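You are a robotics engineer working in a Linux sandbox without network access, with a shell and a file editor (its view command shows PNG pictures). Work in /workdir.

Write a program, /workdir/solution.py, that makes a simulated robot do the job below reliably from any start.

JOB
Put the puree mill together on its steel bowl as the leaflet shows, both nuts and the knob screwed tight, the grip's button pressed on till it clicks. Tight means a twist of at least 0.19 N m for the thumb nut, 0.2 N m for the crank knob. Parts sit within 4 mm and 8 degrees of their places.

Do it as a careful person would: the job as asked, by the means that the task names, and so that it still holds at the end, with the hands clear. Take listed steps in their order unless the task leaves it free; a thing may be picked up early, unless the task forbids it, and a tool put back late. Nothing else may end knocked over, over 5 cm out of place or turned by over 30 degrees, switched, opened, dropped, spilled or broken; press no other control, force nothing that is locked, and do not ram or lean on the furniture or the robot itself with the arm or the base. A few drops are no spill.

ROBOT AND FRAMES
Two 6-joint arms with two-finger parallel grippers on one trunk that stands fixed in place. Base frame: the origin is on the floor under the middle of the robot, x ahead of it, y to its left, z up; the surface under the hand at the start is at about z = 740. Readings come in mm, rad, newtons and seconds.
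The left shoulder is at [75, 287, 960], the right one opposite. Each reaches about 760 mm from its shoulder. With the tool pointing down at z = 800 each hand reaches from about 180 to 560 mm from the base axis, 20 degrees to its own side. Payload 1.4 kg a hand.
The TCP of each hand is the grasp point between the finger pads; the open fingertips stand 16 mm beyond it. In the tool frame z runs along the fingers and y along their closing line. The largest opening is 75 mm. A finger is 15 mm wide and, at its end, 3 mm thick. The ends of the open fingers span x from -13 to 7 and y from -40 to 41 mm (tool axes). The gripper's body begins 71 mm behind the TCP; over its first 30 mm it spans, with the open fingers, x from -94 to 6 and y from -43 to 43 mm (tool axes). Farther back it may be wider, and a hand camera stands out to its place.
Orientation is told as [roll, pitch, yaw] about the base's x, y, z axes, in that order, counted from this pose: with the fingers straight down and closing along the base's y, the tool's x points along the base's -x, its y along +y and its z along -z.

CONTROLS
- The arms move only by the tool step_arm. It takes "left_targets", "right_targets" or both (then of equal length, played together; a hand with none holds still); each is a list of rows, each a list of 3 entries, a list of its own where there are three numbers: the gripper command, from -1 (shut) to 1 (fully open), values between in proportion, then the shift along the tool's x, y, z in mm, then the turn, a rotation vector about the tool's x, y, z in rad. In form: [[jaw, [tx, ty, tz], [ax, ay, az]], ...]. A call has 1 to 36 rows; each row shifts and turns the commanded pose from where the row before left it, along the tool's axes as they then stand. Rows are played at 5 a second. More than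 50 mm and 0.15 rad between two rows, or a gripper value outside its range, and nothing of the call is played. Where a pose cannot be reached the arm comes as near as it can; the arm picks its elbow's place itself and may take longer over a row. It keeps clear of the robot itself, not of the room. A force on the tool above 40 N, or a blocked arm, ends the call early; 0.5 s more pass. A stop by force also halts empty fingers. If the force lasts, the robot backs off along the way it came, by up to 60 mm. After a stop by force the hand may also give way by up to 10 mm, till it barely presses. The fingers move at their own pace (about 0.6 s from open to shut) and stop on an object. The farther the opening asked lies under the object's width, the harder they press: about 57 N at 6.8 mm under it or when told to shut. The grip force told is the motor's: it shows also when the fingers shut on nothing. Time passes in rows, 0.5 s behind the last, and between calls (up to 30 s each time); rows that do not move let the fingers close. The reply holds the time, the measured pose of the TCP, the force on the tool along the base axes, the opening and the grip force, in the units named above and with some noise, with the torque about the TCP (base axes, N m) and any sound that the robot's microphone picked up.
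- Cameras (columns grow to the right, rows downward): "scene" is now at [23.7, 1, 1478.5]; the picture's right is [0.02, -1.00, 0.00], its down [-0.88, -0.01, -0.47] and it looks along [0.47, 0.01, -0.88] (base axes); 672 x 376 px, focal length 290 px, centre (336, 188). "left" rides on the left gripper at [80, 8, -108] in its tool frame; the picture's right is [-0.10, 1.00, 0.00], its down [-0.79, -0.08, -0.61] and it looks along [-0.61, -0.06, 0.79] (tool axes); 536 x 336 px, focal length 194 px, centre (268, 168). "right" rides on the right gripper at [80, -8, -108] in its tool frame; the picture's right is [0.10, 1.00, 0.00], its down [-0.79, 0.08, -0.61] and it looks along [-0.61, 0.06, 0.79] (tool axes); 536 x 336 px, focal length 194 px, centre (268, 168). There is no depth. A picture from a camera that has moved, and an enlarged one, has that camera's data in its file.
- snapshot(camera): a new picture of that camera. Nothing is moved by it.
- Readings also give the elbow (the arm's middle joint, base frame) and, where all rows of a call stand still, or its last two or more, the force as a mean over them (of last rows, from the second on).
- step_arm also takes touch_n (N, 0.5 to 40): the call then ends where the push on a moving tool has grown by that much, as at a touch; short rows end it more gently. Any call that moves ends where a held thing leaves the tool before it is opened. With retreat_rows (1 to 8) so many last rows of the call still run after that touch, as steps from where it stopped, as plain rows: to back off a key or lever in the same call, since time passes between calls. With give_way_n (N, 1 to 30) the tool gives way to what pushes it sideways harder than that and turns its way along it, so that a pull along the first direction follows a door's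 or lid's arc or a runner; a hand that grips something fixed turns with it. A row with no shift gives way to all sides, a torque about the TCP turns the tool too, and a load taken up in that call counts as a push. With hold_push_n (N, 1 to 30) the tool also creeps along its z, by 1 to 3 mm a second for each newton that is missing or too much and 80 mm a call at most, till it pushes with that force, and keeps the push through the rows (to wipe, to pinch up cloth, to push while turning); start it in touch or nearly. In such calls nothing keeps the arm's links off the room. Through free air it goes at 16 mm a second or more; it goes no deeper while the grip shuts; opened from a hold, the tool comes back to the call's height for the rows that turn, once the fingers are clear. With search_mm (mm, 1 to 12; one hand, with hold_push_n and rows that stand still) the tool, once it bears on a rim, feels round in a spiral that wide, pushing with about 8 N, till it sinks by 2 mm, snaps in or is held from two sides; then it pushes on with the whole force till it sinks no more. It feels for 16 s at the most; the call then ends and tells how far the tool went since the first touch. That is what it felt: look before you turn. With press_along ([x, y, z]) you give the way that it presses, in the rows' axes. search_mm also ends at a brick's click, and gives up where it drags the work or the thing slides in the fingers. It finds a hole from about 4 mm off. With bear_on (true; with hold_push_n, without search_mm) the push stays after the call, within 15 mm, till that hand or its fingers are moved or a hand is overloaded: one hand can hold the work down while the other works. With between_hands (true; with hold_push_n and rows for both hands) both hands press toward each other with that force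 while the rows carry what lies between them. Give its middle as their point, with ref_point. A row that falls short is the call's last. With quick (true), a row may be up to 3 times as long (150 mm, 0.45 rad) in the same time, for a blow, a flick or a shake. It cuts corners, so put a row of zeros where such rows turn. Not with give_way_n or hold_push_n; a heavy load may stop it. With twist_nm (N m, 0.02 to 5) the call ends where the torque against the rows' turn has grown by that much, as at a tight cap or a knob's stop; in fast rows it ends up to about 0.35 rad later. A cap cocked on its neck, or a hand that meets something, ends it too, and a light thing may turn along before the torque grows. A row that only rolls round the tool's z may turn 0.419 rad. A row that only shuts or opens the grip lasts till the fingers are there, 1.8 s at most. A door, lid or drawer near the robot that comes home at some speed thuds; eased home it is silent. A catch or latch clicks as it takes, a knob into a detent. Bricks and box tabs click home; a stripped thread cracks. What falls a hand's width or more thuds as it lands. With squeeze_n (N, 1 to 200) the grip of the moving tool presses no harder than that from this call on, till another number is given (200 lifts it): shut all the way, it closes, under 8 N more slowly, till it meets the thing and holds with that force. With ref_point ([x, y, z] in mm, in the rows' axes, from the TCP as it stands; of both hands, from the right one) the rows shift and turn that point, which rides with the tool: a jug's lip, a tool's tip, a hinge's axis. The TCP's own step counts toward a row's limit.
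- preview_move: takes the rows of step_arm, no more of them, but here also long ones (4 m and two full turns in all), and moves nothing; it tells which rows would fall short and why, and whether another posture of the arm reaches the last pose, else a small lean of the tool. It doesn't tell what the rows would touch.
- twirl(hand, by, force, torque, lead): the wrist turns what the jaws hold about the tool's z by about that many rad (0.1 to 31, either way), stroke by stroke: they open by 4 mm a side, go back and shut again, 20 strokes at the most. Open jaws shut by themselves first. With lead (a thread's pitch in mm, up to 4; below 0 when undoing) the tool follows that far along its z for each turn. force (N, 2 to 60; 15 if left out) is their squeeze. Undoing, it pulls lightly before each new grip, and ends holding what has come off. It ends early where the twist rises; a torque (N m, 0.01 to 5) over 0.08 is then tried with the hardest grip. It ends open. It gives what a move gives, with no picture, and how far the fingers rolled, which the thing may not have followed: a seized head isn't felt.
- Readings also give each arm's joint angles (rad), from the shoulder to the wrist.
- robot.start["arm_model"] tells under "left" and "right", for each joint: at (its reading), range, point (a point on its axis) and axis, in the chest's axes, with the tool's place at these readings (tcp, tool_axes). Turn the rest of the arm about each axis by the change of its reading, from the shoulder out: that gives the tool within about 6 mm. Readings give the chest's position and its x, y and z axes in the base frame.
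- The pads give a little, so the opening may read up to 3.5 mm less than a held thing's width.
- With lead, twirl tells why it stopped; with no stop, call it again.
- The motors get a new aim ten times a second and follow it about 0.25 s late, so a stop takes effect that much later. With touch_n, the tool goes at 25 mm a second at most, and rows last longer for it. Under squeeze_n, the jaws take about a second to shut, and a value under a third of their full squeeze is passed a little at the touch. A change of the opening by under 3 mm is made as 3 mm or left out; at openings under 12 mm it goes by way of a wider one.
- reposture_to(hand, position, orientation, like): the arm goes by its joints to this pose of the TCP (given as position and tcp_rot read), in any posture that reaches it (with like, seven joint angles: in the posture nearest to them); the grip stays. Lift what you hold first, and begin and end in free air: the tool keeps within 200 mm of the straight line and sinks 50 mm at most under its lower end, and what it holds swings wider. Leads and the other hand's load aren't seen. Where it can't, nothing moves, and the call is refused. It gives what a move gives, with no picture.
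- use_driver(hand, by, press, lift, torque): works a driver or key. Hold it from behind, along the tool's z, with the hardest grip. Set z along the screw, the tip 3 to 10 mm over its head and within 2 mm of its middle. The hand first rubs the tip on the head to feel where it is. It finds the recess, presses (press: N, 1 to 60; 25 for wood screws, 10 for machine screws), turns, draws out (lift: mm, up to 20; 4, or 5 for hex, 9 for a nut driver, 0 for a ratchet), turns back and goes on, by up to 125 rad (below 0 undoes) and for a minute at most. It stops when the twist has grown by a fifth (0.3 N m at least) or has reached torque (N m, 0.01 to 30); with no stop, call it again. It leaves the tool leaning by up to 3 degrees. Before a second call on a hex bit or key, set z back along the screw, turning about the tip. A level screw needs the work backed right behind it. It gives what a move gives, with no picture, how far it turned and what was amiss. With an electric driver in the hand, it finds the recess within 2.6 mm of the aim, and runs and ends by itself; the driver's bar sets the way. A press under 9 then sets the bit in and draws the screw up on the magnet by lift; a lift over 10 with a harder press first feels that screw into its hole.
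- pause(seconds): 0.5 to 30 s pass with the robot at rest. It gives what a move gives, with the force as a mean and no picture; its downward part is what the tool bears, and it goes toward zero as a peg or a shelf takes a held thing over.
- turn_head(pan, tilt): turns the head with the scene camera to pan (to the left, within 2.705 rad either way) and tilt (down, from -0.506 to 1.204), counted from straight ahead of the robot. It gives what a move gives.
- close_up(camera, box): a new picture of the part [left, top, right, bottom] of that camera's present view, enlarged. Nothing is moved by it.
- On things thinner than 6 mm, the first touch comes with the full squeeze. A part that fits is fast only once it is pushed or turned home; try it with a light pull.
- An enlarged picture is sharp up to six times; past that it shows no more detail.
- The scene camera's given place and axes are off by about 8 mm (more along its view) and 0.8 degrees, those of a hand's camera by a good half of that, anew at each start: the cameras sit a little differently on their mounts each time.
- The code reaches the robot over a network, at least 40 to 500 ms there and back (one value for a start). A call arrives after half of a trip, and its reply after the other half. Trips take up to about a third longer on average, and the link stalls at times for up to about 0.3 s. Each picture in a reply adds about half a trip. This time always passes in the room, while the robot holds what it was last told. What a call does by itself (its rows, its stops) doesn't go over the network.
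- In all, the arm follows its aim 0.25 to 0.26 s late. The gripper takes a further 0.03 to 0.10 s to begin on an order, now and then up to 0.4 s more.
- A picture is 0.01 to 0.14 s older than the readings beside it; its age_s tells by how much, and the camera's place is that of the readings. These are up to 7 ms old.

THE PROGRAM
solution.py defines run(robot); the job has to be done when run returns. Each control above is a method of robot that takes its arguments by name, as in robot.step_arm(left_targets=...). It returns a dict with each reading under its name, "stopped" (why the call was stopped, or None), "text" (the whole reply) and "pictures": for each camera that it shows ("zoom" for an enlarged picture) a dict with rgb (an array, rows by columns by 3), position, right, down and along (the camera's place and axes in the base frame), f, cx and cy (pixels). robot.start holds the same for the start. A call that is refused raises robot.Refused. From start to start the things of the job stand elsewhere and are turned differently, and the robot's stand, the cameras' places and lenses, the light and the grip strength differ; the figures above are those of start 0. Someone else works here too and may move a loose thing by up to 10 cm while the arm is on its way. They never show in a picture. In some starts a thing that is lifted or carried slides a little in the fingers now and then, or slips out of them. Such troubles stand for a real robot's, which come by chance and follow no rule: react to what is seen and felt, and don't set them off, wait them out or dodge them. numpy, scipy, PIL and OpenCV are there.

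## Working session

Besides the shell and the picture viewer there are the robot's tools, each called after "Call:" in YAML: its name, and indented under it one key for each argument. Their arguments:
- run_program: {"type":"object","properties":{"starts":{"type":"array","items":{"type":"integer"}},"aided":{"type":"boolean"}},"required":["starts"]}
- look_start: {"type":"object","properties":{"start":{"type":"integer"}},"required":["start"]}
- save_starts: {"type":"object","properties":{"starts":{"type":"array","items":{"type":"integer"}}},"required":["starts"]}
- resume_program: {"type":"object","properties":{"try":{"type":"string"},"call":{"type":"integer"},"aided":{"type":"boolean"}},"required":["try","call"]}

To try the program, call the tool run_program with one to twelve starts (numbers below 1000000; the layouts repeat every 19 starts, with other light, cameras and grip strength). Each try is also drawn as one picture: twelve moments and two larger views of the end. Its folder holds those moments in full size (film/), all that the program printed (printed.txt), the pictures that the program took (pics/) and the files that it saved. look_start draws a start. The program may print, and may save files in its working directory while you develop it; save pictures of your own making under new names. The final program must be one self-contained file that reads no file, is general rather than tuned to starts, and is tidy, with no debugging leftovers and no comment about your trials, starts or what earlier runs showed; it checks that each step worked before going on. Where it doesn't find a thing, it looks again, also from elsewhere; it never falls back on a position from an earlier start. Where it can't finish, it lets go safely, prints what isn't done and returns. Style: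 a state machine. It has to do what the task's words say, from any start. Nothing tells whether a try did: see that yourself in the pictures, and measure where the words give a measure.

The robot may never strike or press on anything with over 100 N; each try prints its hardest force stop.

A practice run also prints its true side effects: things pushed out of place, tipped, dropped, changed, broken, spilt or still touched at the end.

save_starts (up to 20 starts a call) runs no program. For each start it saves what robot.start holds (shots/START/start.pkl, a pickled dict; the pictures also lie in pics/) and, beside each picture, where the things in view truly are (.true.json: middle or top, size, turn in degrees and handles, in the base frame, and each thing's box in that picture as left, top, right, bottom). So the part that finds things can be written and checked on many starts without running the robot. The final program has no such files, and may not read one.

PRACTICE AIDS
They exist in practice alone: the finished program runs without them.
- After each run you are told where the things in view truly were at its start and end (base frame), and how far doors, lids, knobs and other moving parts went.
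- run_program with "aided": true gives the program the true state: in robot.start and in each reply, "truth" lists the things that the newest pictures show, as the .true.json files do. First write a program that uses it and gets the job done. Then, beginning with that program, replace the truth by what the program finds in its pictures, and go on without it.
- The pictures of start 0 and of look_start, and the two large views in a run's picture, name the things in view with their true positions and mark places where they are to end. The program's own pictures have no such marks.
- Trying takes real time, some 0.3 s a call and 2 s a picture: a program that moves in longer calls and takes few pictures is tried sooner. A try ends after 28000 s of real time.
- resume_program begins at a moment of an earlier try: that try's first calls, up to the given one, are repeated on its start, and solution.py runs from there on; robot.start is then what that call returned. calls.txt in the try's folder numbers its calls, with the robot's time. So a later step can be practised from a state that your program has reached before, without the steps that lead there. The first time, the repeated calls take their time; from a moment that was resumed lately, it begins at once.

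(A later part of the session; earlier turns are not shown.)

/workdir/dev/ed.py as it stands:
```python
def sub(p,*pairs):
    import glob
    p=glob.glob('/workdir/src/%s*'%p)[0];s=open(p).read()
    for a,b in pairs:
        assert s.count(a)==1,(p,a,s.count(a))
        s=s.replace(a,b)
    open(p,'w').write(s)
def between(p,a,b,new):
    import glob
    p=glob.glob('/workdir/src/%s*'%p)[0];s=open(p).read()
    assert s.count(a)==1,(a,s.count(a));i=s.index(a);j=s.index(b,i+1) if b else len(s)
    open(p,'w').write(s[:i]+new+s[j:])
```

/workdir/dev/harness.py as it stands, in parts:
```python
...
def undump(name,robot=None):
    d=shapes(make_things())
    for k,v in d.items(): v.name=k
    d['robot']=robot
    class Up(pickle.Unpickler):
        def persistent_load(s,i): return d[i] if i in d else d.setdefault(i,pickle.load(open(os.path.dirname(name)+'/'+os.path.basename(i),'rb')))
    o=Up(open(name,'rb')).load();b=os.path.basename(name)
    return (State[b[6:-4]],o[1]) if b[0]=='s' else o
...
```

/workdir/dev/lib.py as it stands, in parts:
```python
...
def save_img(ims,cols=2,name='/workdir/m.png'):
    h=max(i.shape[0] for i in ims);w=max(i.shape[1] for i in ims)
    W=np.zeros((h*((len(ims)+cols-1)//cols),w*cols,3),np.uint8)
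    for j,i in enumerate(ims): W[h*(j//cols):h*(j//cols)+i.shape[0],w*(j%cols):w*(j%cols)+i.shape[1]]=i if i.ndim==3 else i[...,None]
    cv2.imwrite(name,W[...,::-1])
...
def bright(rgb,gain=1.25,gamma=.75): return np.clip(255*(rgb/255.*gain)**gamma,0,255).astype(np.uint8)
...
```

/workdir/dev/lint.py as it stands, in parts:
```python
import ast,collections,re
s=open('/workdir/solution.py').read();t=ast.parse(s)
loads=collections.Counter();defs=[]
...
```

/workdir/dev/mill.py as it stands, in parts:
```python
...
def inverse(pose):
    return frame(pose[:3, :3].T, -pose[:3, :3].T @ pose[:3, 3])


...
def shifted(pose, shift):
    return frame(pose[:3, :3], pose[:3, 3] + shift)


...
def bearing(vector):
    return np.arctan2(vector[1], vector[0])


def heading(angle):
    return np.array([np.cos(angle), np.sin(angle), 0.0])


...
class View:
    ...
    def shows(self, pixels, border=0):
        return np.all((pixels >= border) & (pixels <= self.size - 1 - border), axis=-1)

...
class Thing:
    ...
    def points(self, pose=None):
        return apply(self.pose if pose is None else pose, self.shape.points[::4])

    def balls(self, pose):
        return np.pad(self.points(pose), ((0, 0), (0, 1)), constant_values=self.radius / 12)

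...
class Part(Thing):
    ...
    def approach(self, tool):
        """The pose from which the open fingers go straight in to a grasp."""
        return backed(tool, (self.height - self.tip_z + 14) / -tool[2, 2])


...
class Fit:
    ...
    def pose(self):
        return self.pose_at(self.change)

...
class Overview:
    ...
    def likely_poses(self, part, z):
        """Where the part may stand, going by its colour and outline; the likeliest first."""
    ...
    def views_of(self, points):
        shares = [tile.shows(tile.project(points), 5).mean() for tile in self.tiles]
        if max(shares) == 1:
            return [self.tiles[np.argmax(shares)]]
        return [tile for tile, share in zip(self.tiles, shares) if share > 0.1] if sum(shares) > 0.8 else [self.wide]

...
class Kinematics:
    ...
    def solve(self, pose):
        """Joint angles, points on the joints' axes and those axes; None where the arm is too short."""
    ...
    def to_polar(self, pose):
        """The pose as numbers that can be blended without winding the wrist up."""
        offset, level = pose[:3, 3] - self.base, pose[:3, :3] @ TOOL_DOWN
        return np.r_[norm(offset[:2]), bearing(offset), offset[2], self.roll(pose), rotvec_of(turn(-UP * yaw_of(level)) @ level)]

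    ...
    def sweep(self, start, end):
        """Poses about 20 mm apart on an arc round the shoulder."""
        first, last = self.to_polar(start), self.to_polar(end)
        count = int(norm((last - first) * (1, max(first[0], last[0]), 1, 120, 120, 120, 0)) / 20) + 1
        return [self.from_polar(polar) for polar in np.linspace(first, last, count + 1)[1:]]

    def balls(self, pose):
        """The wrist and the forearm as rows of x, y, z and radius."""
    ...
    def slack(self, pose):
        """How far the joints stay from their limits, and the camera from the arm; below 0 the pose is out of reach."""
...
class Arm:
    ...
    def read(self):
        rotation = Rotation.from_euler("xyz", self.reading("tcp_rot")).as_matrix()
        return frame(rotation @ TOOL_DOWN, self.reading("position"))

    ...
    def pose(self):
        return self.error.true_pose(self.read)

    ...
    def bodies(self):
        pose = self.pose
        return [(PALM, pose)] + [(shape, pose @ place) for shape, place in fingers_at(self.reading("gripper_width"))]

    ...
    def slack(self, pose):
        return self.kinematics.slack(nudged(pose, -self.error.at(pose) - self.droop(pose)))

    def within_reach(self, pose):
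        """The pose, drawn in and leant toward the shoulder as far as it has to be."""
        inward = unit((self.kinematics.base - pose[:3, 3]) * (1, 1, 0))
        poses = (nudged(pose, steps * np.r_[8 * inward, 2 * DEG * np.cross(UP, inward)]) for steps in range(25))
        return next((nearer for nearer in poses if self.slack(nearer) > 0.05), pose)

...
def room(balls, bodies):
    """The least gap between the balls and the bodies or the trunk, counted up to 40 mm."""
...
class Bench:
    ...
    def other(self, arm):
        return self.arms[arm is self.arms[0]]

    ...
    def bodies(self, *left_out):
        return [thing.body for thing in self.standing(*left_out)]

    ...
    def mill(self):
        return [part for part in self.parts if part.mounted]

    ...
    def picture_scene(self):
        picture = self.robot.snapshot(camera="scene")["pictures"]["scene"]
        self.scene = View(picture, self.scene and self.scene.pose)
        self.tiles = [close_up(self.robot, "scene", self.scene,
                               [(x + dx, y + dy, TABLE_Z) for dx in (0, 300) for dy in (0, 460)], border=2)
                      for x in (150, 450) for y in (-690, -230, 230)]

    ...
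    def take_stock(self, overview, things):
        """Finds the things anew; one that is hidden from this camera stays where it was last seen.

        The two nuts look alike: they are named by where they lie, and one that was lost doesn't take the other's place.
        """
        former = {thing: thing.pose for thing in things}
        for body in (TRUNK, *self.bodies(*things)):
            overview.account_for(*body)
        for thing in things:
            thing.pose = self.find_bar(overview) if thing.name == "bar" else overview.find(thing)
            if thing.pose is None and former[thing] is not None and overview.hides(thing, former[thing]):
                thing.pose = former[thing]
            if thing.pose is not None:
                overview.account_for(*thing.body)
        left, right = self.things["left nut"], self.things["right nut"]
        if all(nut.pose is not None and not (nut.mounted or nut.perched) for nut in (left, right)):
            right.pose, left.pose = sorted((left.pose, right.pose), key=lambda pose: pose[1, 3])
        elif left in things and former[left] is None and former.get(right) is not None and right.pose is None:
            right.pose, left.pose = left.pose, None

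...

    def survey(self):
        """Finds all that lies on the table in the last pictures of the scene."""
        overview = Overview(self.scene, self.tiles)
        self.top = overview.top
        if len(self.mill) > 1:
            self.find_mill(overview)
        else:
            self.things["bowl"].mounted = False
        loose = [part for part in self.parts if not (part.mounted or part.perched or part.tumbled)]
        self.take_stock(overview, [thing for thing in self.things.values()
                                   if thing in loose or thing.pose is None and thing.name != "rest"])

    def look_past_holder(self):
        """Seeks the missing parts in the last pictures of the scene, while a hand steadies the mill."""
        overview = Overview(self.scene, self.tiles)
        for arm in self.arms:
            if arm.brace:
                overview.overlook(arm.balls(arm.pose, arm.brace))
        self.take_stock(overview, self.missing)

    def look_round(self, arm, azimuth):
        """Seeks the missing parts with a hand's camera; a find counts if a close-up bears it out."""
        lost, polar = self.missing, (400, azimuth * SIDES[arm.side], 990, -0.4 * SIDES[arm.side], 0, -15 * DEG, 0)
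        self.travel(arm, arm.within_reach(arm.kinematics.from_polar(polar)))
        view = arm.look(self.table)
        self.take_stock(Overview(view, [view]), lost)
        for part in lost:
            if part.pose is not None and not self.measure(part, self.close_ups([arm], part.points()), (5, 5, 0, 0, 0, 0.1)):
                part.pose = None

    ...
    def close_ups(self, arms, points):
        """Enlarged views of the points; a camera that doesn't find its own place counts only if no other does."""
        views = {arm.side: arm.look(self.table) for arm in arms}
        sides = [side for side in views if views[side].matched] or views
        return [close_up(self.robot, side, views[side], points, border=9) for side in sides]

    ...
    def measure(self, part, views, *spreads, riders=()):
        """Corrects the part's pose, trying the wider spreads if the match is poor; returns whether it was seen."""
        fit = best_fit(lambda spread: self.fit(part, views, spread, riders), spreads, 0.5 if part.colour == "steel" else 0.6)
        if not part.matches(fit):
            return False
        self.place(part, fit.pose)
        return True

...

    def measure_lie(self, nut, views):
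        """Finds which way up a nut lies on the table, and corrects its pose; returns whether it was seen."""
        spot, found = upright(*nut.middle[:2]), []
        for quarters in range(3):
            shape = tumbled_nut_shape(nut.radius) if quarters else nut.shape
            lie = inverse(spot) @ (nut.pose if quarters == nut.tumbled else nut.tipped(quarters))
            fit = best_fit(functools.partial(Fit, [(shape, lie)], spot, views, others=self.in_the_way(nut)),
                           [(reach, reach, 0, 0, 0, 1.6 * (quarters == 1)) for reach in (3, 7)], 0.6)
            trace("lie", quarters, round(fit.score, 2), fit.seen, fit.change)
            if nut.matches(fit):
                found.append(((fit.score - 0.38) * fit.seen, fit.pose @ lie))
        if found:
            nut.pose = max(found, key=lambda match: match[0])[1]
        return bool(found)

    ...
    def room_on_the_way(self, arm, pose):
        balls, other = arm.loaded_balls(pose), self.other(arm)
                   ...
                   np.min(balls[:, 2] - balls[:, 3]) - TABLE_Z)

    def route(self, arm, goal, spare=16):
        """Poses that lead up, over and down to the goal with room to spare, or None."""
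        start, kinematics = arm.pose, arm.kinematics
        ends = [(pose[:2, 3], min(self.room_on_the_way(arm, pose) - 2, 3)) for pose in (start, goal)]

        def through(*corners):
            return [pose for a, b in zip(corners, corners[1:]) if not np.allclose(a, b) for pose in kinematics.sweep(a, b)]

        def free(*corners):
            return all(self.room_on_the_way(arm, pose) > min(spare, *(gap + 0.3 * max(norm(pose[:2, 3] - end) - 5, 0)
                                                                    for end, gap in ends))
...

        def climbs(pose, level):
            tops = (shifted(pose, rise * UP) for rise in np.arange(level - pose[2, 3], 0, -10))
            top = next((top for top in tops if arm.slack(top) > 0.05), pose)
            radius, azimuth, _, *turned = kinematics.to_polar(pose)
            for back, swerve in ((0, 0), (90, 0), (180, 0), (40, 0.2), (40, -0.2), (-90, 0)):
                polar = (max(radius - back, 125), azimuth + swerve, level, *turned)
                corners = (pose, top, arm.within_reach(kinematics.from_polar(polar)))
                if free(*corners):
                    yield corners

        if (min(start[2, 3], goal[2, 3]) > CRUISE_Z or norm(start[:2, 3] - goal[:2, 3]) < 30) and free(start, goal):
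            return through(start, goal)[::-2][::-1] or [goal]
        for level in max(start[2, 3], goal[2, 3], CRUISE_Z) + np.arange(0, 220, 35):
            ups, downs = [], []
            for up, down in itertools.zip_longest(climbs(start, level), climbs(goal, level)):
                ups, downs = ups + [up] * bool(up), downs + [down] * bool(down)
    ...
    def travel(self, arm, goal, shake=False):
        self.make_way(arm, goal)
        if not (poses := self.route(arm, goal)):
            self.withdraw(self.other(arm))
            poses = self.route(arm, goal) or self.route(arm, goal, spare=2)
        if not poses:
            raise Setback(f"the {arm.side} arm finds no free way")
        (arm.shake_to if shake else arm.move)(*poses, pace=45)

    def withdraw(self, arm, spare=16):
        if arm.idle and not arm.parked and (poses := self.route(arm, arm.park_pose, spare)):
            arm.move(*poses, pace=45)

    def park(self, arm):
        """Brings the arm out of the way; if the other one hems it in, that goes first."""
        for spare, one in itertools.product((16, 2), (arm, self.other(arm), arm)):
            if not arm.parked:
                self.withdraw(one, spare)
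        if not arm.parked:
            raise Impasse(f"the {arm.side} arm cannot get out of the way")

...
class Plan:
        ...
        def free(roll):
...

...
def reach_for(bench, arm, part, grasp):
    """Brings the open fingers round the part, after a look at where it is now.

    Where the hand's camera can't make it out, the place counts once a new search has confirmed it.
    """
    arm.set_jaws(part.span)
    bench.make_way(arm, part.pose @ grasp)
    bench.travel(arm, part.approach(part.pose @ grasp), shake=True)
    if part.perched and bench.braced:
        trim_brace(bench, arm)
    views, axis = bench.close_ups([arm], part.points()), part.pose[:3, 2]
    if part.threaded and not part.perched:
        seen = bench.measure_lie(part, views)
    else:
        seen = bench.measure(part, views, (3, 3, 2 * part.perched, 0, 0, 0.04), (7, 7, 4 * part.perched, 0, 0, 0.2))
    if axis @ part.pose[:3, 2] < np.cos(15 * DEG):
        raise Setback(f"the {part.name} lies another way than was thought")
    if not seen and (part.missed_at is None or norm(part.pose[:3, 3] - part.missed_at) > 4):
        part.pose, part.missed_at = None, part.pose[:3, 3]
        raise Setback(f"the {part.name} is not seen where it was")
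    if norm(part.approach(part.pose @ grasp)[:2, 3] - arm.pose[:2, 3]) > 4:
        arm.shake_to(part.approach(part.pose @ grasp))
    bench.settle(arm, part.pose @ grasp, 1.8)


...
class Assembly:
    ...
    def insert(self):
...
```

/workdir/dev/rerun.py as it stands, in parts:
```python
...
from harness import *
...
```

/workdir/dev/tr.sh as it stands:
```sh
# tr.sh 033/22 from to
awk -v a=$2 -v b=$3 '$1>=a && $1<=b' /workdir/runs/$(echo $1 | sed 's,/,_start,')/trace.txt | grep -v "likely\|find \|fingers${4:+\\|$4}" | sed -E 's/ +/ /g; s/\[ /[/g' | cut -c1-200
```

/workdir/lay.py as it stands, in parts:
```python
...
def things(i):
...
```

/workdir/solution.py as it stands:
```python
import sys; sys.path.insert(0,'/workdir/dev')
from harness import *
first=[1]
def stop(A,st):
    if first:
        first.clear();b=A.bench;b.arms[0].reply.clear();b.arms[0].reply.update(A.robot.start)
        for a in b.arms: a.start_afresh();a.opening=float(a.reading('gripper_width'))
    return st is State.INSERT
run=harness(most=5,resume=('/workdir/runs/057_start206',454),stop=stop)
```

```bash
cd /workdir/dev; cat > /tmp/r.py <<'EOF'
import sys; sys.path.insert(0,'/workdir/dev')
from harness import *
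st,A=undump(sorted(glob.glob('/workdir/runs/059_start206/ck/s0465*'))[0]);b,p=A.bench,A.plan;_,arm,part,grasp,goal=A.move;k=arm.kinematics
g=part.approach(part.pose@grasp);print(k.to_polar(arm.pose),b.other(arm).pose[:3,3])
for lv in(1000,):
  top=arm.within_reach(shifted(g,(lv-g[2,3])*UP))
  for P in k.sweep(arm.pose,top)[::2]+k.sweep(top,g)[::2]: print(k.to_polar(P),round(b.room_on_the_way(arm,P),1),round(arm.slack(P),2),k.solve(P)[0])
EOF
python3 /tmp/r.py
```

```text
[243.86  -1.33 999.03   0.11  -0.01  -0.01  -0.  ] [118.48 530.8  999.34]
[246.64  -1.27 999.06   0.06  -0.     0.01  -0.  ] 40.0 0.17 [-1.26  0.08  1.67  1.4   1.57 -0.05]
[252.18  -1.16 999.11  -0.02   0.01   0.05   0.  ] 40.0 0.13 [-1.17  0.14  1.61  1.44  1.56  0.01]
[257.73  -1.05 999.17  -0.1    0.01   0.08  -0.  ] 40.0 0.1 [-1.08  0.19  1.56  1.47  1.55  0.08]
[263.28  -0.94 999.22  -0.19   0.02   0.12  -0.  ] 40.0 0.07 [-0.98  0.23  1.51  1.51  1.53  0.14]
[268.83  -0.83 999.28  -0.27   0.03   0.15  -0.  ] 40.0 0.04 [-0.9   0.28  1.47  1.54  1.51  0.2 ]
[274.37  -0.71 999.33  -0.36   0.04   0.19  -0.  ] 40.0 0.01 [-0.81  0.32  1.42  1.57  1.48  0.26]
[279.92  -0.6  999.39  -0.44   0.05   0.22  -0.  ] 40.0 -0.02 [-0.72  0.36  1.38  1.59  1.45  0.31]
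[285.47  -0.49 999.45  -0.53   0.06   0.25  -0.  ] 40.0 -0.04 [-0.63  0.4   1.35  1.62  1.42  0.37]
[291.01  -0.38 999.5   -0.61   0.07   0.29  -0.  ] 40.0 -0.06 [-0.54  0.43  1.32  1.64  1.39  0.42]
[296.56  -0.27 999.56  -0.69   0.08   0.32  -0.  ] 40.0 -0.07 [-0.46  0.45  1.29  1.65  1.35  0.47]
[302.11  -0.16 999.61  -0.78   0.09   0.36  -0.  ] 40.0 -0.08 [-0.37  0.47  1.28  1.66  1.31  0.53]
[307.65  -0.04 999.67  -0.86   0.09   0.39  -0.  ] 40.0 -0.08 [-0.28  0.49  1.27  1.66  1.27  0.58]
[313.2    0.07 999.72  -0.95   0.1    0.43   0.  ] 40.0 -0.08 [-0.19  0.5   1.27  1.65  1.22  0.64]
[318.75   0.18 999.78  -1.03   0.11   0.46   0.  ] 40.0 -0.06 [-0.11  0.5   1.28  1.64  1.18  0.69]
[324.29   0.29 999.83  -1.11   0.12   0.5    0.  ] 40.0 -0.04 [-0.02  0.5   1.3   1.62  1.13  0.75]
[329.84   0.4  999.89  -1.2    0.13   0.53  -0.  ] 40.0 -0.01 [0.08 0.49 1.33 1.59 1.09 0.81]
[335.39   0.51 999.94  -1.28   0.14   0.57  -0.  ] 40.0 0.02 [0.17 0.47 1.37 1.55 1.04 0.87]
[ 340.93    0.63 1000.     -1.37    0.15    0.6     0.  ] 40.0 0.07 [0.26 0.45 1.41 1.5  0.99 0.94]
[343.84   0.63 980.41  -1.37   0.13   0.6    0.  ] 40.0 0.13 [0.27 0.48 1.46 1.44 0.99 0.94]
[349.66   0.63 941.22  -1.38   0.11   0.61  -0.  ] 40.0 0.24 [0.27 0.55 1.51 1.33 1.   0.95]
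[355.48   0.63 902.03  -1.39   0.08   0.61  -0.  ] 29.9 0.33 [0.28 0.63 1.55 1.23 1.01 0.96]
[361.3    0.63 862.85  -1.39   0.05   0.62  -0.  ] 22.3 0.42 [0.29 0.73 1.55 1.15 1.01 0.98]
[367.12   0.63 823.66  -1.4    0.03   0.62  -0.  ] 25.7 0.49 [0.3  0.84 1.53 1.08 1.02 0.99]
[372.93   0.63 784.47  -1.41   0.     0.63  -0.  ] 21.8 0.55 [0.3  0.96 1.49 1.02 1.02 1.  ]
```

```bash
cd /workdir/dev; cat > /tmp/e5.py <<'EOF'
import sys; sys.path.insert(0,'/workdir/dev')
from ed import *
sub('60',('''            return [pose for a, b in zip(corners, corners[1:]) if not np.allclose(a, b) for pose in kinematics.sweep(a, b)]
''','''            poses = [pose for a, b in zip(corners, corners[1:]) if not np.allclose(a, b) for pose in kinematics.sweep(a, b)]
            return [pose if arm.slack(pose) > 0 else arm.within_reach(pose) for pose in poses[:-1]] + poses[-1:]
'''))
EOF
python3 /tmp/e5.py; cat > /tmp/r.py <<'EOF'
import sys; sys.path.insert(0,'/workdir/dev')
from harness import *
st,A=undump(sorted(glob.glob('/workdir/runs/059_start206/ck/s0465*'))[0]);b,p=A.bench,A.plan;_,arm,part,grasp,goal=A.move;k=arm.kinematics
g=part.approach(part.pose@grasp);t=time.time();r=b.route(arm,g);print(time.time()-t,len(r),min(b.room_on_the_way(arm,P) for P in r),min(arm.slack(P) for P in r))
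EOF
python3 /tmp/r.py
```

```text
0.21841216087341309 24 21.792257192759322 0.006598140887202897
```

Call:
resume_program:
  try: "057_start206"
  call: 454
  aided: true

```text
start 206: the program ran to its end; ended at 1311 s after 139 calls; force stops 0; side effects: mill nut0 is still touched; picture: runs/060_start206/film.png
truly, at the start (base frame, mm): mill bowl middle [592.0, 131.0, 777.0], turned 126.0 degrees; mill hopper middle [564.0, 452.0, 782.0], turned -79.0 degrees; sieve disc middle [634.0, -99.0, 757.0], turned -95.0 degrees; mill paddle middle [553.0, -353.0, 788.0], turned -100.0 degrees; mill spring middle [460.0, 19.0, 747.0], turned -169.0 degrees; thrust collar middle [299.0, 215.0, 743.0], turned -118.0 degrees; cross bar middle [410.0, 357.0, 757.0], turned -92.0 degrees; mill crank middle [381.0, -50.0, 767.0], turned 17.0 degrees; wooden grip middle [517.0, -35.0, 757.0], turned -53.0 degrees; thumb nut middle [385.0, 158.0, 747.0], turned 125.0 degrees; thumb nut middle [532.0, 272.0, 747.0], turned -20.0 degrees; crank knob middle [443.0, -139.0, 747.0], turned 82.0 degrees; grip button middle [315.0, -36.0, 747.0], turned 104.0 degrees; bar rest middle [410.0, 357.0, 747.0], turned -92.0 degrees
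truly, at the end (base frame, mm): mill bowl middle [343.0, 33.0, 777.0], turned 73.0 degrees; mill hopper middle [343.0, 34.0, 842.0], turned -106.0 degrees; sieve disc middle [344.0, 33.0, 820.0], turned -27.0 degrees; mill paddle middle [345.0, 33.0, 854.0], turned -16.0 degrees; cross bar middle [344.0, 34.0, 869.0], turned 74.0 degrees; mill crank middle [395.0, -324.0, 767.0], turned -89.0 degrees; wooden grip middle [517.0, -35.0, 757.0], turned -53.0 degrees; thumb nut middle [337.0, -61.0, 768.0], turned -111.0 degrees; thumb nut middle [367.0, 116.0, 879.0], turned 54.0 degrees; crank knob middle [361.0, 239.0, 747.0], turned 109.0 degrees; grip button middle [439.0, -297.0, 747.0], turned 83.0 degrees; bar rest middle [410.0, 357.0, 747.0], turned -92.0 degrees
[468 t963] Setback: the right nut lies another way than was thought.
[489 t1024] Setback: the right arm finds no free way.
[515 t1092] Setback: the right arm finds no free way.
[541 t1174] Setback: the right arm finds no free way.
[567 t1242] Setback: the right arm finds no free way.
[593 t1311] Setback: the right arm finds no free way.
end call 593 t1311 mounted 8 cpu 126
```

```bash
cd /workdir; sh dev/tr.sh 060/206 461 505 "grips"; cd dev; cat > /tmp/r.py <<'EOF'
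import sys; sys.path.insert(0,'/workdir/dev')
from harness import *
st,A=undump(sorted(glob.glob('/workdir/runs/060_start206/ck/s0489*'))[0]);b,p=A.bench,A.plan;_,arm,part,grasp,goal=A.move;k=arm.kinematics
for g in(arm.pose,shifted(goal@inverse(arm.hold),20*UP)):
  print(k.to_polar(g))
  for r in range(0,160,20): P=shifted(g,r*UP);print(r,round(b.room_on_the_way(arm,P),1),round(room(arm.balls(P,26),b.bodies()),1),round(arm.slack(P),2))
EOF
python3 /tmp/r.py
```

```text
461 940 == SEARCH
461 940 == CHOOSE
461 940 == RELOCATE right right nut 9.2 [370.45 0.68 758.47 -1.46 0. 0.63 0. ] [357.52 0.19 758.47 1.12 -0. 0.63 -0. ]
467 963 look right 216 [4.72 -0.93 -6.98 -1.04 0.72 0.65]
468 963 lie 0 0.41 218 [1.82 -0.66 -0. 0. 0. -0. ]
468 963 lie 1 0.13 376 [5.58 -0.77 -0. 0. -0. 0.01]
468 963 lie 2 0.57 397 [1.62 -0.43 0. 0. 0. 0. ]
468 963 ## Setback: the right nut lies another way than was thought.
468 963 == RECOVER
477 978 == SEARCH
477 978 == CHOOSE
477 978 == RELOCATE right right nut 16.1 [370.22 0.67 758.47 -1.67 -0. 0.63 0. ] [349.97 0.14 761.26 1.17 0. -0.8 0. ]
483 1003 look right 211 [0.28 0.14 -1. 0.1 0.02 0.06]
484 1003 lie 0 0.39 217 [0.08 -0.3 -0. 0. 0. -0. ]
484 1003 lie 1 0.12 377 [3.29 -2.22 0. -0. -0. 0.37]
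484 1003 lie 2 0.56 396 [-0.02 -0.05 0. 0. 0. 0. ]
486 1011 look right 161 [0.64 -0.57 -0.5 -0.01 0. -0.19]
486 1011 settle [0.8 -1.26 -0.52 0. 0. -0. ]
489 1024 ## Setback: the right arm finds no free way.
489 1024 == RECOVER
491 1035 look right 169 [-0.27 0.18 0.18 0. 0.02 0.07]
503 1047 == SEARCH
503 1047 == CHOOSE
503 1047 == RELOCATE right right nut 17.5 [372.12 0.67 758.47 -1.33 0. 0.63 0. ] [349.97 0.14 761.2 1.17 0. -0.8 0. ]
[370.41   0.67 780.18  -1.66   0.     0.63  -0.  ]
0 17.4 17.2 0.85
20 17.4 17.2 0.79
40 16.9 16.7 0.73
60 12.3 12.3 0.67
80 1.6 1.9 0.61
100 -2.7 -0.6 0.54
120 8.6 14.2 0.47
140 21.3 30.2 0.4
[349.97   0.14 781.26   1.17   0.    -0.8    0.  ]
0 18.9 25.7 0.59
20 33.2 33.2 0.59
40 40.0 40.0 0.59
60 40.0 40.0 0.59
80 40.0 40.0 0.59
100 40.0 40.0 0.59
120 40.0 40.0 0.59
140 40.0 40.0 0.59
```

```bash
cd /workdir/dev; cat > /tmp/e6.py <<'EOF'
import sys; sys.path.insert(0,'/workdir/dev')
from ed import *
sub('60',('''                if free(*corners):
                    yield corners
''','''                if free(*corners):
                    yield corners
            if self.mill and pose[2, 3] < TABLE_Z + 80:
                sidestep = shifted(pose, 40 * heading(bearing((pose - self.mill[0].pose)[:3, 3])))
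                corners = (pose, sidestep, arm.within_reach(shifted(sidestep, (level - pose[2, 3]) * UP)))
                if free(*corners):
                    yield corners
'''))
EOF
python3 /tmp/e6.py; cat > /tmp/r.py <<'EOF'
import sys; sys.path.insert(0,'/workdir/dev')
from harness import *
st,A=undump(sorted(glob.glob('/workdir/runs/060_start206/ck/s0489*'))[0]);b,p=A.bench,A.plan;_,arm,part,grasp,goal=A.move;k=arm.kinematics
g=shifted(goal@inverse(arm.hold),20*UP);t=time.time();r=b.route(arm,g);print(time.time()-t,len(r),min(b.room_on_the_way(arm,P) for P in r),min(arm.slack(P) for P in r))
EOF
python3 /tmp/r.py; cd ..; python3 - <<'EOF'
s=open('solution.py').read()
s=s.replace("    return st is State.INSERT","""    if st is State.CHOOSE and A.bench.things['right nut'].tumbled==1: A.bench.park(A.bench.arms[1]);A.bench.picture_scene()
    return st is State.INSERT""")
open('solution.py','w').write(s)
EOF
```

```text
0.2601640224456787 17 18.916726062660587 0.33215669501192413
```

Call:
resume_program:
  try: "057_start206"
  call: 454
  aided: true

```text
start 206: the program ran to its end; ended at 1136 s after 88 calls; force stops 0; side effects: mill hopper is still touched; mill nut0 is still touched; picture: runs/061_start206/film.png
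truly, at the start (base frame, mm): mill bowl middle [592.0, 131.0, 777.0], turned 126.0 degrees; mill hopper middle [564.0, 452.0, 782.0], turned -79.0 degrees; sieve disc middle [634.0, -99.0, 757.0], turned -95.0 degrees; mill paddle middle [553.0, -353.0, 788.0], turned -100.0 degrees; mill spring middle [460.0, 19.0, 747.0], turned -169.0 degrees; thrust collar middle [299.0, 215.0, 743.0], turned -118.0 degrees; cross bar middle [410.0, 357.0, 757.0], turned -92.0 degrees; mill crank middle [381.0, -50.0, 767.0], turned 17.0 degrees; wooden grip middle [517.0, -35.0, 757.0], turned -53.0 degrees; thumb nut middle [385.0, 158.0, 747.0], turned 125.0 degrees; thumb nut middle [532.0, 272.0, 747.0], turned -20.0 degrees; crank knob middle [443.0, -139.0, 747.0], turned 82.0 degrees; grip button middle [315.0, -36.0, 747.0], turned 104.0 degrees; bar rest middle [410.0, 357.0, 747.0], turned -92.0 degrees
truly, at the end (base frame, mm): mill bowl middle [343.0, 34.0, 777.0], turned 73.0 degrees; mill hopper middle [342.0, 33.0, 845.0], turned -107.0 degrees; sieve disc middle [343.0, 33.0, 823.0], turned -28.0 degrees; mill paddle middle [343.0, 32.0, 857.0], turned -16.0 degrees; mill spring middle [343.0, 32.0, 854.0], turned -104.0 degrees; thrust collar middle [344.0, 32.0, 865.0], turned -136.0 degrees; cross bar middle [342.0, 32.0, 872.0], turned 73.0 degrees; mill crank middle [395.0, -324.0, 767.0], turned -89.0 degrees; wooden grip middle [517.0, -35.0, 757.0], turned -53.0 degrees; thumb nut middle [320.0, -54.0, 905.0], turned 44.0 degrees; thumb nut middle [366.0, 114.0, 886.0], turned 53.0 degrees; crank knob middle [361.0, 239.0, 747.0], turned 109.0 degrees; grip button middle [439.0, -297.0, 747.0], turned 83.0 degrees; bar rest middle [410.0, 357.0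, 747.0], turned -92.0 degrees
[468 t964] Setback: the right nut lies another way than was thought.
end call 542 t1133 mounted 8 cpu 31
```

```bash
cd /workdir; sh dev/tr.sh 061/206 477 545 "look"; cd dev; cat > /tmp/v.py <<'EOF'
import sys; sys.path.insert(0,'/workdir/dev')
from harness import *
d='/workdir/runs/061_start206/'
fs=sorted(glob.glob(d+'pics/*.png'));z=[g for f,g in zip(fs,fs[1:]) if 'right' in f and 'zoom' in g];print([f[-12:] for f in z])
save_img([bright(cv2.imread(f)[...,::-1]) for f in z[1:4]+fs[-1:]])
mill.trace=print
for f in sorted(glob.glob(d+'ck/s*')):
    st,A=undump(f);b=A.bench;nut=b.things['right nut']
    if nut.tumbled==1 and st is State.RELOCATE:
        print(nut.middle);nut.pose=None;b.look_past_holder();print(nut.pose)
EOF
python3 /tmp/v.py
```

```text
477 979 == SEARCH
477 979 == CHOOSE
477 979 == RELOCATE right right nut 16.3 [370.07 0.67 758.47 -1.69 -0. 0.63 -0. ] [349.97 0.14 761.26 1.17 0. -0.8 0. ]
484 1004 lie 0 0.37 217 [0.09 -0.3 -0. 0. 0. -0. ]
484 1004 lie 1 0.13 377 [3.19 -2.44 0. -0. -0. 0.33]
484 1004 lie 2 0.55 397 [0.01 -0.05 0. 0. 0. -0. ]
486 1012 settle [0.41 -0.48 -0.1 0. -0. 0. ]
487 1013 grips right True 26 24.6 52.3
490 1027 grips right True 26 24.6 51.8
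495 1032 == CHOOSE
503 1040 == RELOCATE right right nut 2.1 [357.52 0.19 762.46 1.12 -0. 0.63 0. ] [351.53 0.15 756.05 1.16 0. -0.8 -0. ]
508 1053 lie 0 0.1 220 [-1.16 -4.11 0. 0. -0. -0. ]
508 1053 lie 1 0.7 292 [-7.5 1.39 0. 0. -0. -0. ]
508 1053 lie 2 0.07 400 [-3.75 -4.2 -0. 0. -0. 0. ]
511 1066 settle [-0.9 -0.84 0.02 0. 0. -0. ]
512 1067 grips right True 26 24.2 51.8
514 1076 grips right True 26 24.2 51.7
519 1081 == CHOOSE
519 1081 == BRACE right right nut
524 1096 settle [0.88 1.63 -0.06 -0. -0. -0. ]
526 1100 settle [0.85 0.41 0.55 0. -0. -0.01]
527 1102 grips left True 30 29.6 52.0
527 1102 == FETCH right right nut 0.9 [355.02 0.17 758. 0.09 0. 0. -0. ] [364.63 0.76 890. 0.52 -0. -0. 0. ]
531 1109 lie 0 0.77 228 [0.55 -0.96 0. 0. -0. 0. ]
531 1109 lie 1 0.12 376 [-3.77 0.9 -0. -0. -0. -1.02]
531 1109 lie 2 0.17 394 [2.15 -0.51 0. -0. 0. 0. ]
533 1117 settle [1. 1.68 1.48 0. -0. 0. ]
535 1122 settle [0.25 0.28 0.52 0. -0. 0. ]
536 1123 grips right True 26 24.1 52.2
537 1125 == ALIGN right right nut
539 1133 grips right True 26 24.1 51.5
541 1133 measure hopper True [(0.61, 1523)] [-1.11 2.25 -0.53 0.82 0.12 -0.25] [347.85 35.65 802.22] 72.7 T[342.0, 33.0] z[799.0, 891.0] yaw-107.0 tilt3
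541 1133 raised 5.3 [-0.9 2.65 1.78]
541 1133 grips left True 30 29.5 52.1
542 1133 hold right nut True [(0.83, 158)] [0.6 -0.38 -0.01 -0.21 -0.29 -0. ] [324.78 -53.79 898.38] -150.9 T[320.0, -54.0] z[897.0, 912.0] yaw44.0 tilt2
542 1133 == INSERT right right nut
['520_zoom.png', '536_zoom.png', '561_zoom.png', '585_zoom.png', '595_zoom.png']
[ 410.   -240.    752.99]
likely right nut [0.41]
find right nut [(0.27, 232)]
None
```

View /workdir/m.png

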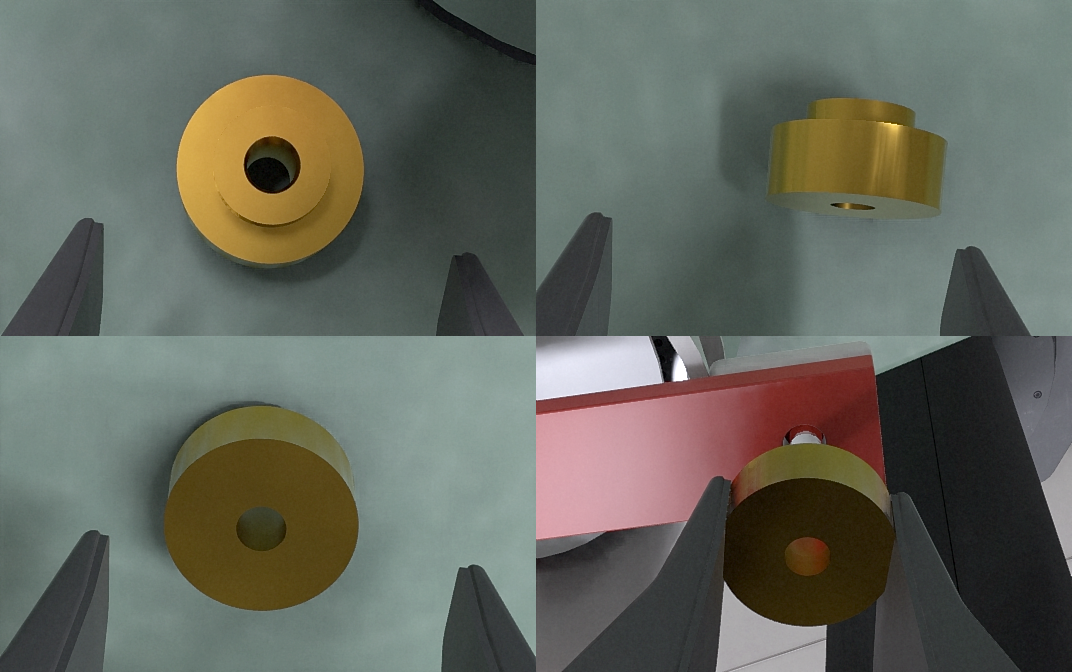

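```bash
cd /workdir/dev; cat > /tmp/e7.py <<'EOF'
import sys; sys.path.insert(0,'/workdir/dev')
from ed import *
sub('60',('''            if thing.pose is None and former[thing] is not None''','''            if thing.pose is None and thing.colour == "brass":
                self.find_tumbled(overview, thing)
            if thing.pose is None and former[thing] is not None'''),
('''    def survey(self):''','''    def find_tumbled(self, overview, nut):
        """Looks for a nut that has fallen over, wherever its colour shows."""
        for pose in overview.likely_poses(nut, TABLE_Z):
            nut.pose = pose
            if self.measure_lie(nut, overview.views_of(nut.points())):
                return
        nut.pose = None

    def survey(self):'''),
('self.measure(part, self.close_ups([arm], part.points()), (5, 5, 0, 0, 0, 0.1))','self.measure_loose(part, self.close_ups([arm], part.points()))'),
('''    def measure_lie(self''','''    def measure_loose(self, part, views):
        """Measures a part that is still to be picked up."""
        if part.threaded and not part.perched:
            return self.measure_lie(part, views)
        return self.measure(part, views, (3, 3, 2 * part.perched, 0, 0, 0.04), (7, 7, 4 * part.perched, 0, 0, 0.2))

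    def measure_lie(self'''))
sub('80',('''    views, axis = bench.close_ups([arm], part.points()), part.pose[:3, 2]
    if part.threaded and not part.perched:
        seen = bench.measure_lie(part, views)
    else:
        seen = bench.measure(part, views, (3, 3, 2 * part.perched, 0, 0, 0.04), (7, 7, 4 * part.perched, 0, 0, 0.2))
''','''    axis = part.pose[:3, 2]
    seen = bench.measure_loose(part, bench.close_ups([arm], part.points()))
'''))
EOF
python3 /tmp/e7.py; python3 /tmp/v.py | tail -12
export OMP_NUM_THREADS=1 OPENBLAS_NUM_THREADS=1; rm -rf ../runs/056_start20?/ck; (python3 rerun.py 056/204 | tail -2; python3 rerun.py 056/202 | tail -2) & (python3 rerun.py 056/201 | tail -2;python3 rerun.py 056/203 | tail -2); wait; grep -c DEVIATES ../runs/056*/trace.txt; grep -m1 -B2 DEVIATES ../runs/056*/trace.txt | cut -c1-200
```

```text
['520_zoom.png', '536_zoom.png', '561_zoom.png', '585_zoom.png', '595_zoom.png']
[ 410.   -240.    752.99]
likely right nut [0.41]
find right nut [(0.27, 232)]
likely right nut [0.41]
lie 0 0.26 233 [ 2.76  5.34 -0.   -0.    0.    0.  ]
lie 1 0.4 382 [-0.3   2.79 -0.   -0.   -0.   -1.97]
lie 2 0.29 402 [ 4.45 -1.59  0.    0.   -0.    0.  ]
[[  -0.      0.92   -0.39  405.27]
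 [  -0.     -0.39   -0.92 -231.93]
 [  -1.      0.      0.    752.99]
 [   0.      0.      0.      1.  ]]
[849 t1593] The mill is assembled.
end call 849 t1593 mounted 13 cpu 183
[879 t1706] The mill is assembled.
end call 879 t1706 mounted 13 cpu 188
[867 t2031] The mill is assembled.
end call 867 t2031 mounted 13 cpu 187
[880 t1750] The mill is assembled.
end call 880 t1750 mounted 13 cpu 257
../runs/056_start201/trace.txt:0
../runs/056_start202/trace.txt:13
../runs/056_start203/trace.txt:30
../runs/056_start204/trace.txt:1
../runs/056_start202/trace.txt-135 377 settle [ 0.83 -0.58  0.13 -0.   -0.   -0.  ]
../runs/056_start202/trace.txt-136 379 grips right True 26 24.8 55.8
../runs/056_start202/trace.txt:137 381 DEVIATES
--
../runs/056_start203/trace.txt-245 537 grips right True 12 10.8 59.3
../runs/056_start203/trace.txt-246 538 == ALIGN right paddle
../runs/056_start203/trace.txt:246 538 DEVIATES
--
../runs/056_start204/trace.txt-228 518 grips right True 12 10.8 58.9
../runs/056_start204/trace.txt-229 520 == ALIGN right paddle
../runs/056_start204/trace.txt:229 520 DEVIATES
```

```bash
cd /workdir/dev; cat > /tmp/e8.py <<'EOF'
import sys; sys.path.insert(0,'/workdir/dev')
from ed import *
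sub('60',('''    def route(self, arm, goal, spare=16):
        """Poses that lead up, over and down to the goal with room to spare, or None."""
''','''    def route(self, arm, goal, spare=16, bend=False):
        """Poses that lead up, over and down to the goal with room to spare, or None.  With bend they yield to the joints."""
'''),
('[pose if arm.slack(pose) > 0 else arm.within_reach(pose) for','[arm.within_reach(pose) if bend and arm.slack(pose) <= 0 else pose for'),
('self.route(arm, goal) or self.route(arm, goal, spare=2)','self.route(arm, goal) or self.route(arm, goal, bend=True) or self.route(arm, goal, spare=2, bend=True)'),
('(poses := self.route(arm, arm.park_pose, spare))','(poses := self.route(arm, arm.park_pose, spare, bend))'),
('def withdraw(self, arm, spare=16):','def withdraw(self, arm, spare=16, bend=False):'),
('''        for spare, one in itertools.product((16, 2), (arm, self.other(arm), arm)):
            if not arm.parked:
                self.withdraw(one, spare)
''','''        for (spare, bend), one in itertools.product(((16, False), (16, True), (2, True)), (arm, self.other(arm), arm)):
            if not arm.parked:
                self.withdraw(one, spare, bend)
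'''))
EOF
python3 /tmp/e8.py
export OMP_NUM_THREADS=1 OPENBLAS_NUM_THREADS=1; rm -rf ../runs/056_start20[34]/ck; python3 rerun.py 056/204 | tail -2 & python3 rerun.py 056/203 | tail -2; wait; grep -c DEVIATES ../runs/056*20[34]/trace.txt; grep -m1 -B2 DEVIATES ../runs/056*20[34]/trace.txt | cut -c1-200
cd ..; python3 - <<'EOF'
s=open('solution.py').read()
s=s.replace("tumbled==1: A.bench.park(A.bench.arms[1]);A.bench.picture_scene()","tumbled==1 and not hasattr(A,'lost'): A.lost=1;A.bench.things['right nut'].pose=None")
s=s.replace("return st is State.INSERT","return st is State.ALIGN")
open('solution.py','w').write(s)
EOF
```

```text
[849 t1593] The mill is assembled.
end call 849 t1593 mounted 13 cpu 185
[880 t1750] The mill is assembled.
end call 880 t1750 mounted 13 cpu 262
../runs/056_start203/trace.txt:1
../runs/056_start204/trace.txt:0
../runs/056_start203/trace.txt-366 793 lie 1 0.12 379 [ 1.33 -1.11 -0.    0.    0.    0.02]
../runs/056_start203/trace.txt-366 793 lie 2 0.16 395 [ 2.66 -1.15  0.    0.    0.    0.  ]
../runs/056_start203/trace.txt:366 793 DEVIATES
```

Call:
resume_program:
  try: "057_start206"
  call: 454

```text
start 206: the program ran to its end; ended at 1182 s after 97 calls; force stops 0; side effects: mill hopper is still touched; mill nut0 is still touched; picture: runs/062_start206/film.png
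truly, at the start (base frame, mm): mill bowl middle [592.0, 131.0, 777.0], turned 126.0 degrees; mill hopper middle [564.0, 452.0, 782.0], turned -79.0 degrees; sieve disc middle [634.0, -99.0, 757.0], turned -95.0 degrees; mill paddle middle [553.0, -353.0, 788.0], turned -100.0 degrees; mill spring middle [460.0, 19.0, 747.0], turned -169.0 degrees; thrust collar middle [299.0, 215.0, 743.0], turned -118.0 degrees; cross bar middle [410.0, 357.0, 757.0], turned -92.0 degrees; mill crank middle [381.0, -50.0, 767.0], turned 17.0 degrees; wooden grip middle [517.0, -35.0, 757.0], turned -53.0 degrees; thumb nut middle [385.0, 158.0, 747.0], turned 125.0 degrees; thumb nut middle [532.0, 272.0, 747.0], turned -20.0 degrees; crank knob middle [443.0, -139.0, 747.0], turned 82.0 degrees; grip button middle [315.0, -36.0, 747.0], turned 104.0 degrees; bar rest middle [410.0, 357.0, 747.0], turned -92.0 degrees
truly, at the end (base frame, mm): mill bowl middle [343.0, 34.0, 777.0], turned 73.0 degrees; mill hopper middle [343.0, 34.0, 844.0], turned -106.0 degrees; sieve disc middle [344.0, 34.0, 823.0], turned -27.0 degrees; mill paddle middle [344.0, 33.0, 856.0], turned -16.0 degrees; cross bar middle [343.0, 33.0, 871.0], turned 74.0 degrees; mill crank middle [395.0, -324.0, 767.0], turned -89.0 degrees; wooden grip middle [517.0, -35.0, 757.0], turned -53.0 degrees; thumb nut middle [406.0, -238.0, 768.0], turned -90.0 degrees; thumb nut middle [367.0, 115.0, 884.0], turned 54.0 degrees; crank knob middle [361.0, 239.0, 747.0], turned 109.0 degrees; grip button middle [439.0, -297.0, 747.0], turned 83.0 degrees; bar rest middle [410.0, 357.0, 747.0], turned -92.0 degrees
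[469 t974] Setback: the right nut lies another way than was thought.
[496 t1052] Setback: the right nut has not been found yet.
[511 t1086] Setback: the right nut lies another way than was thought.
end call 551 t1182 mounted 8 cpu 53
```

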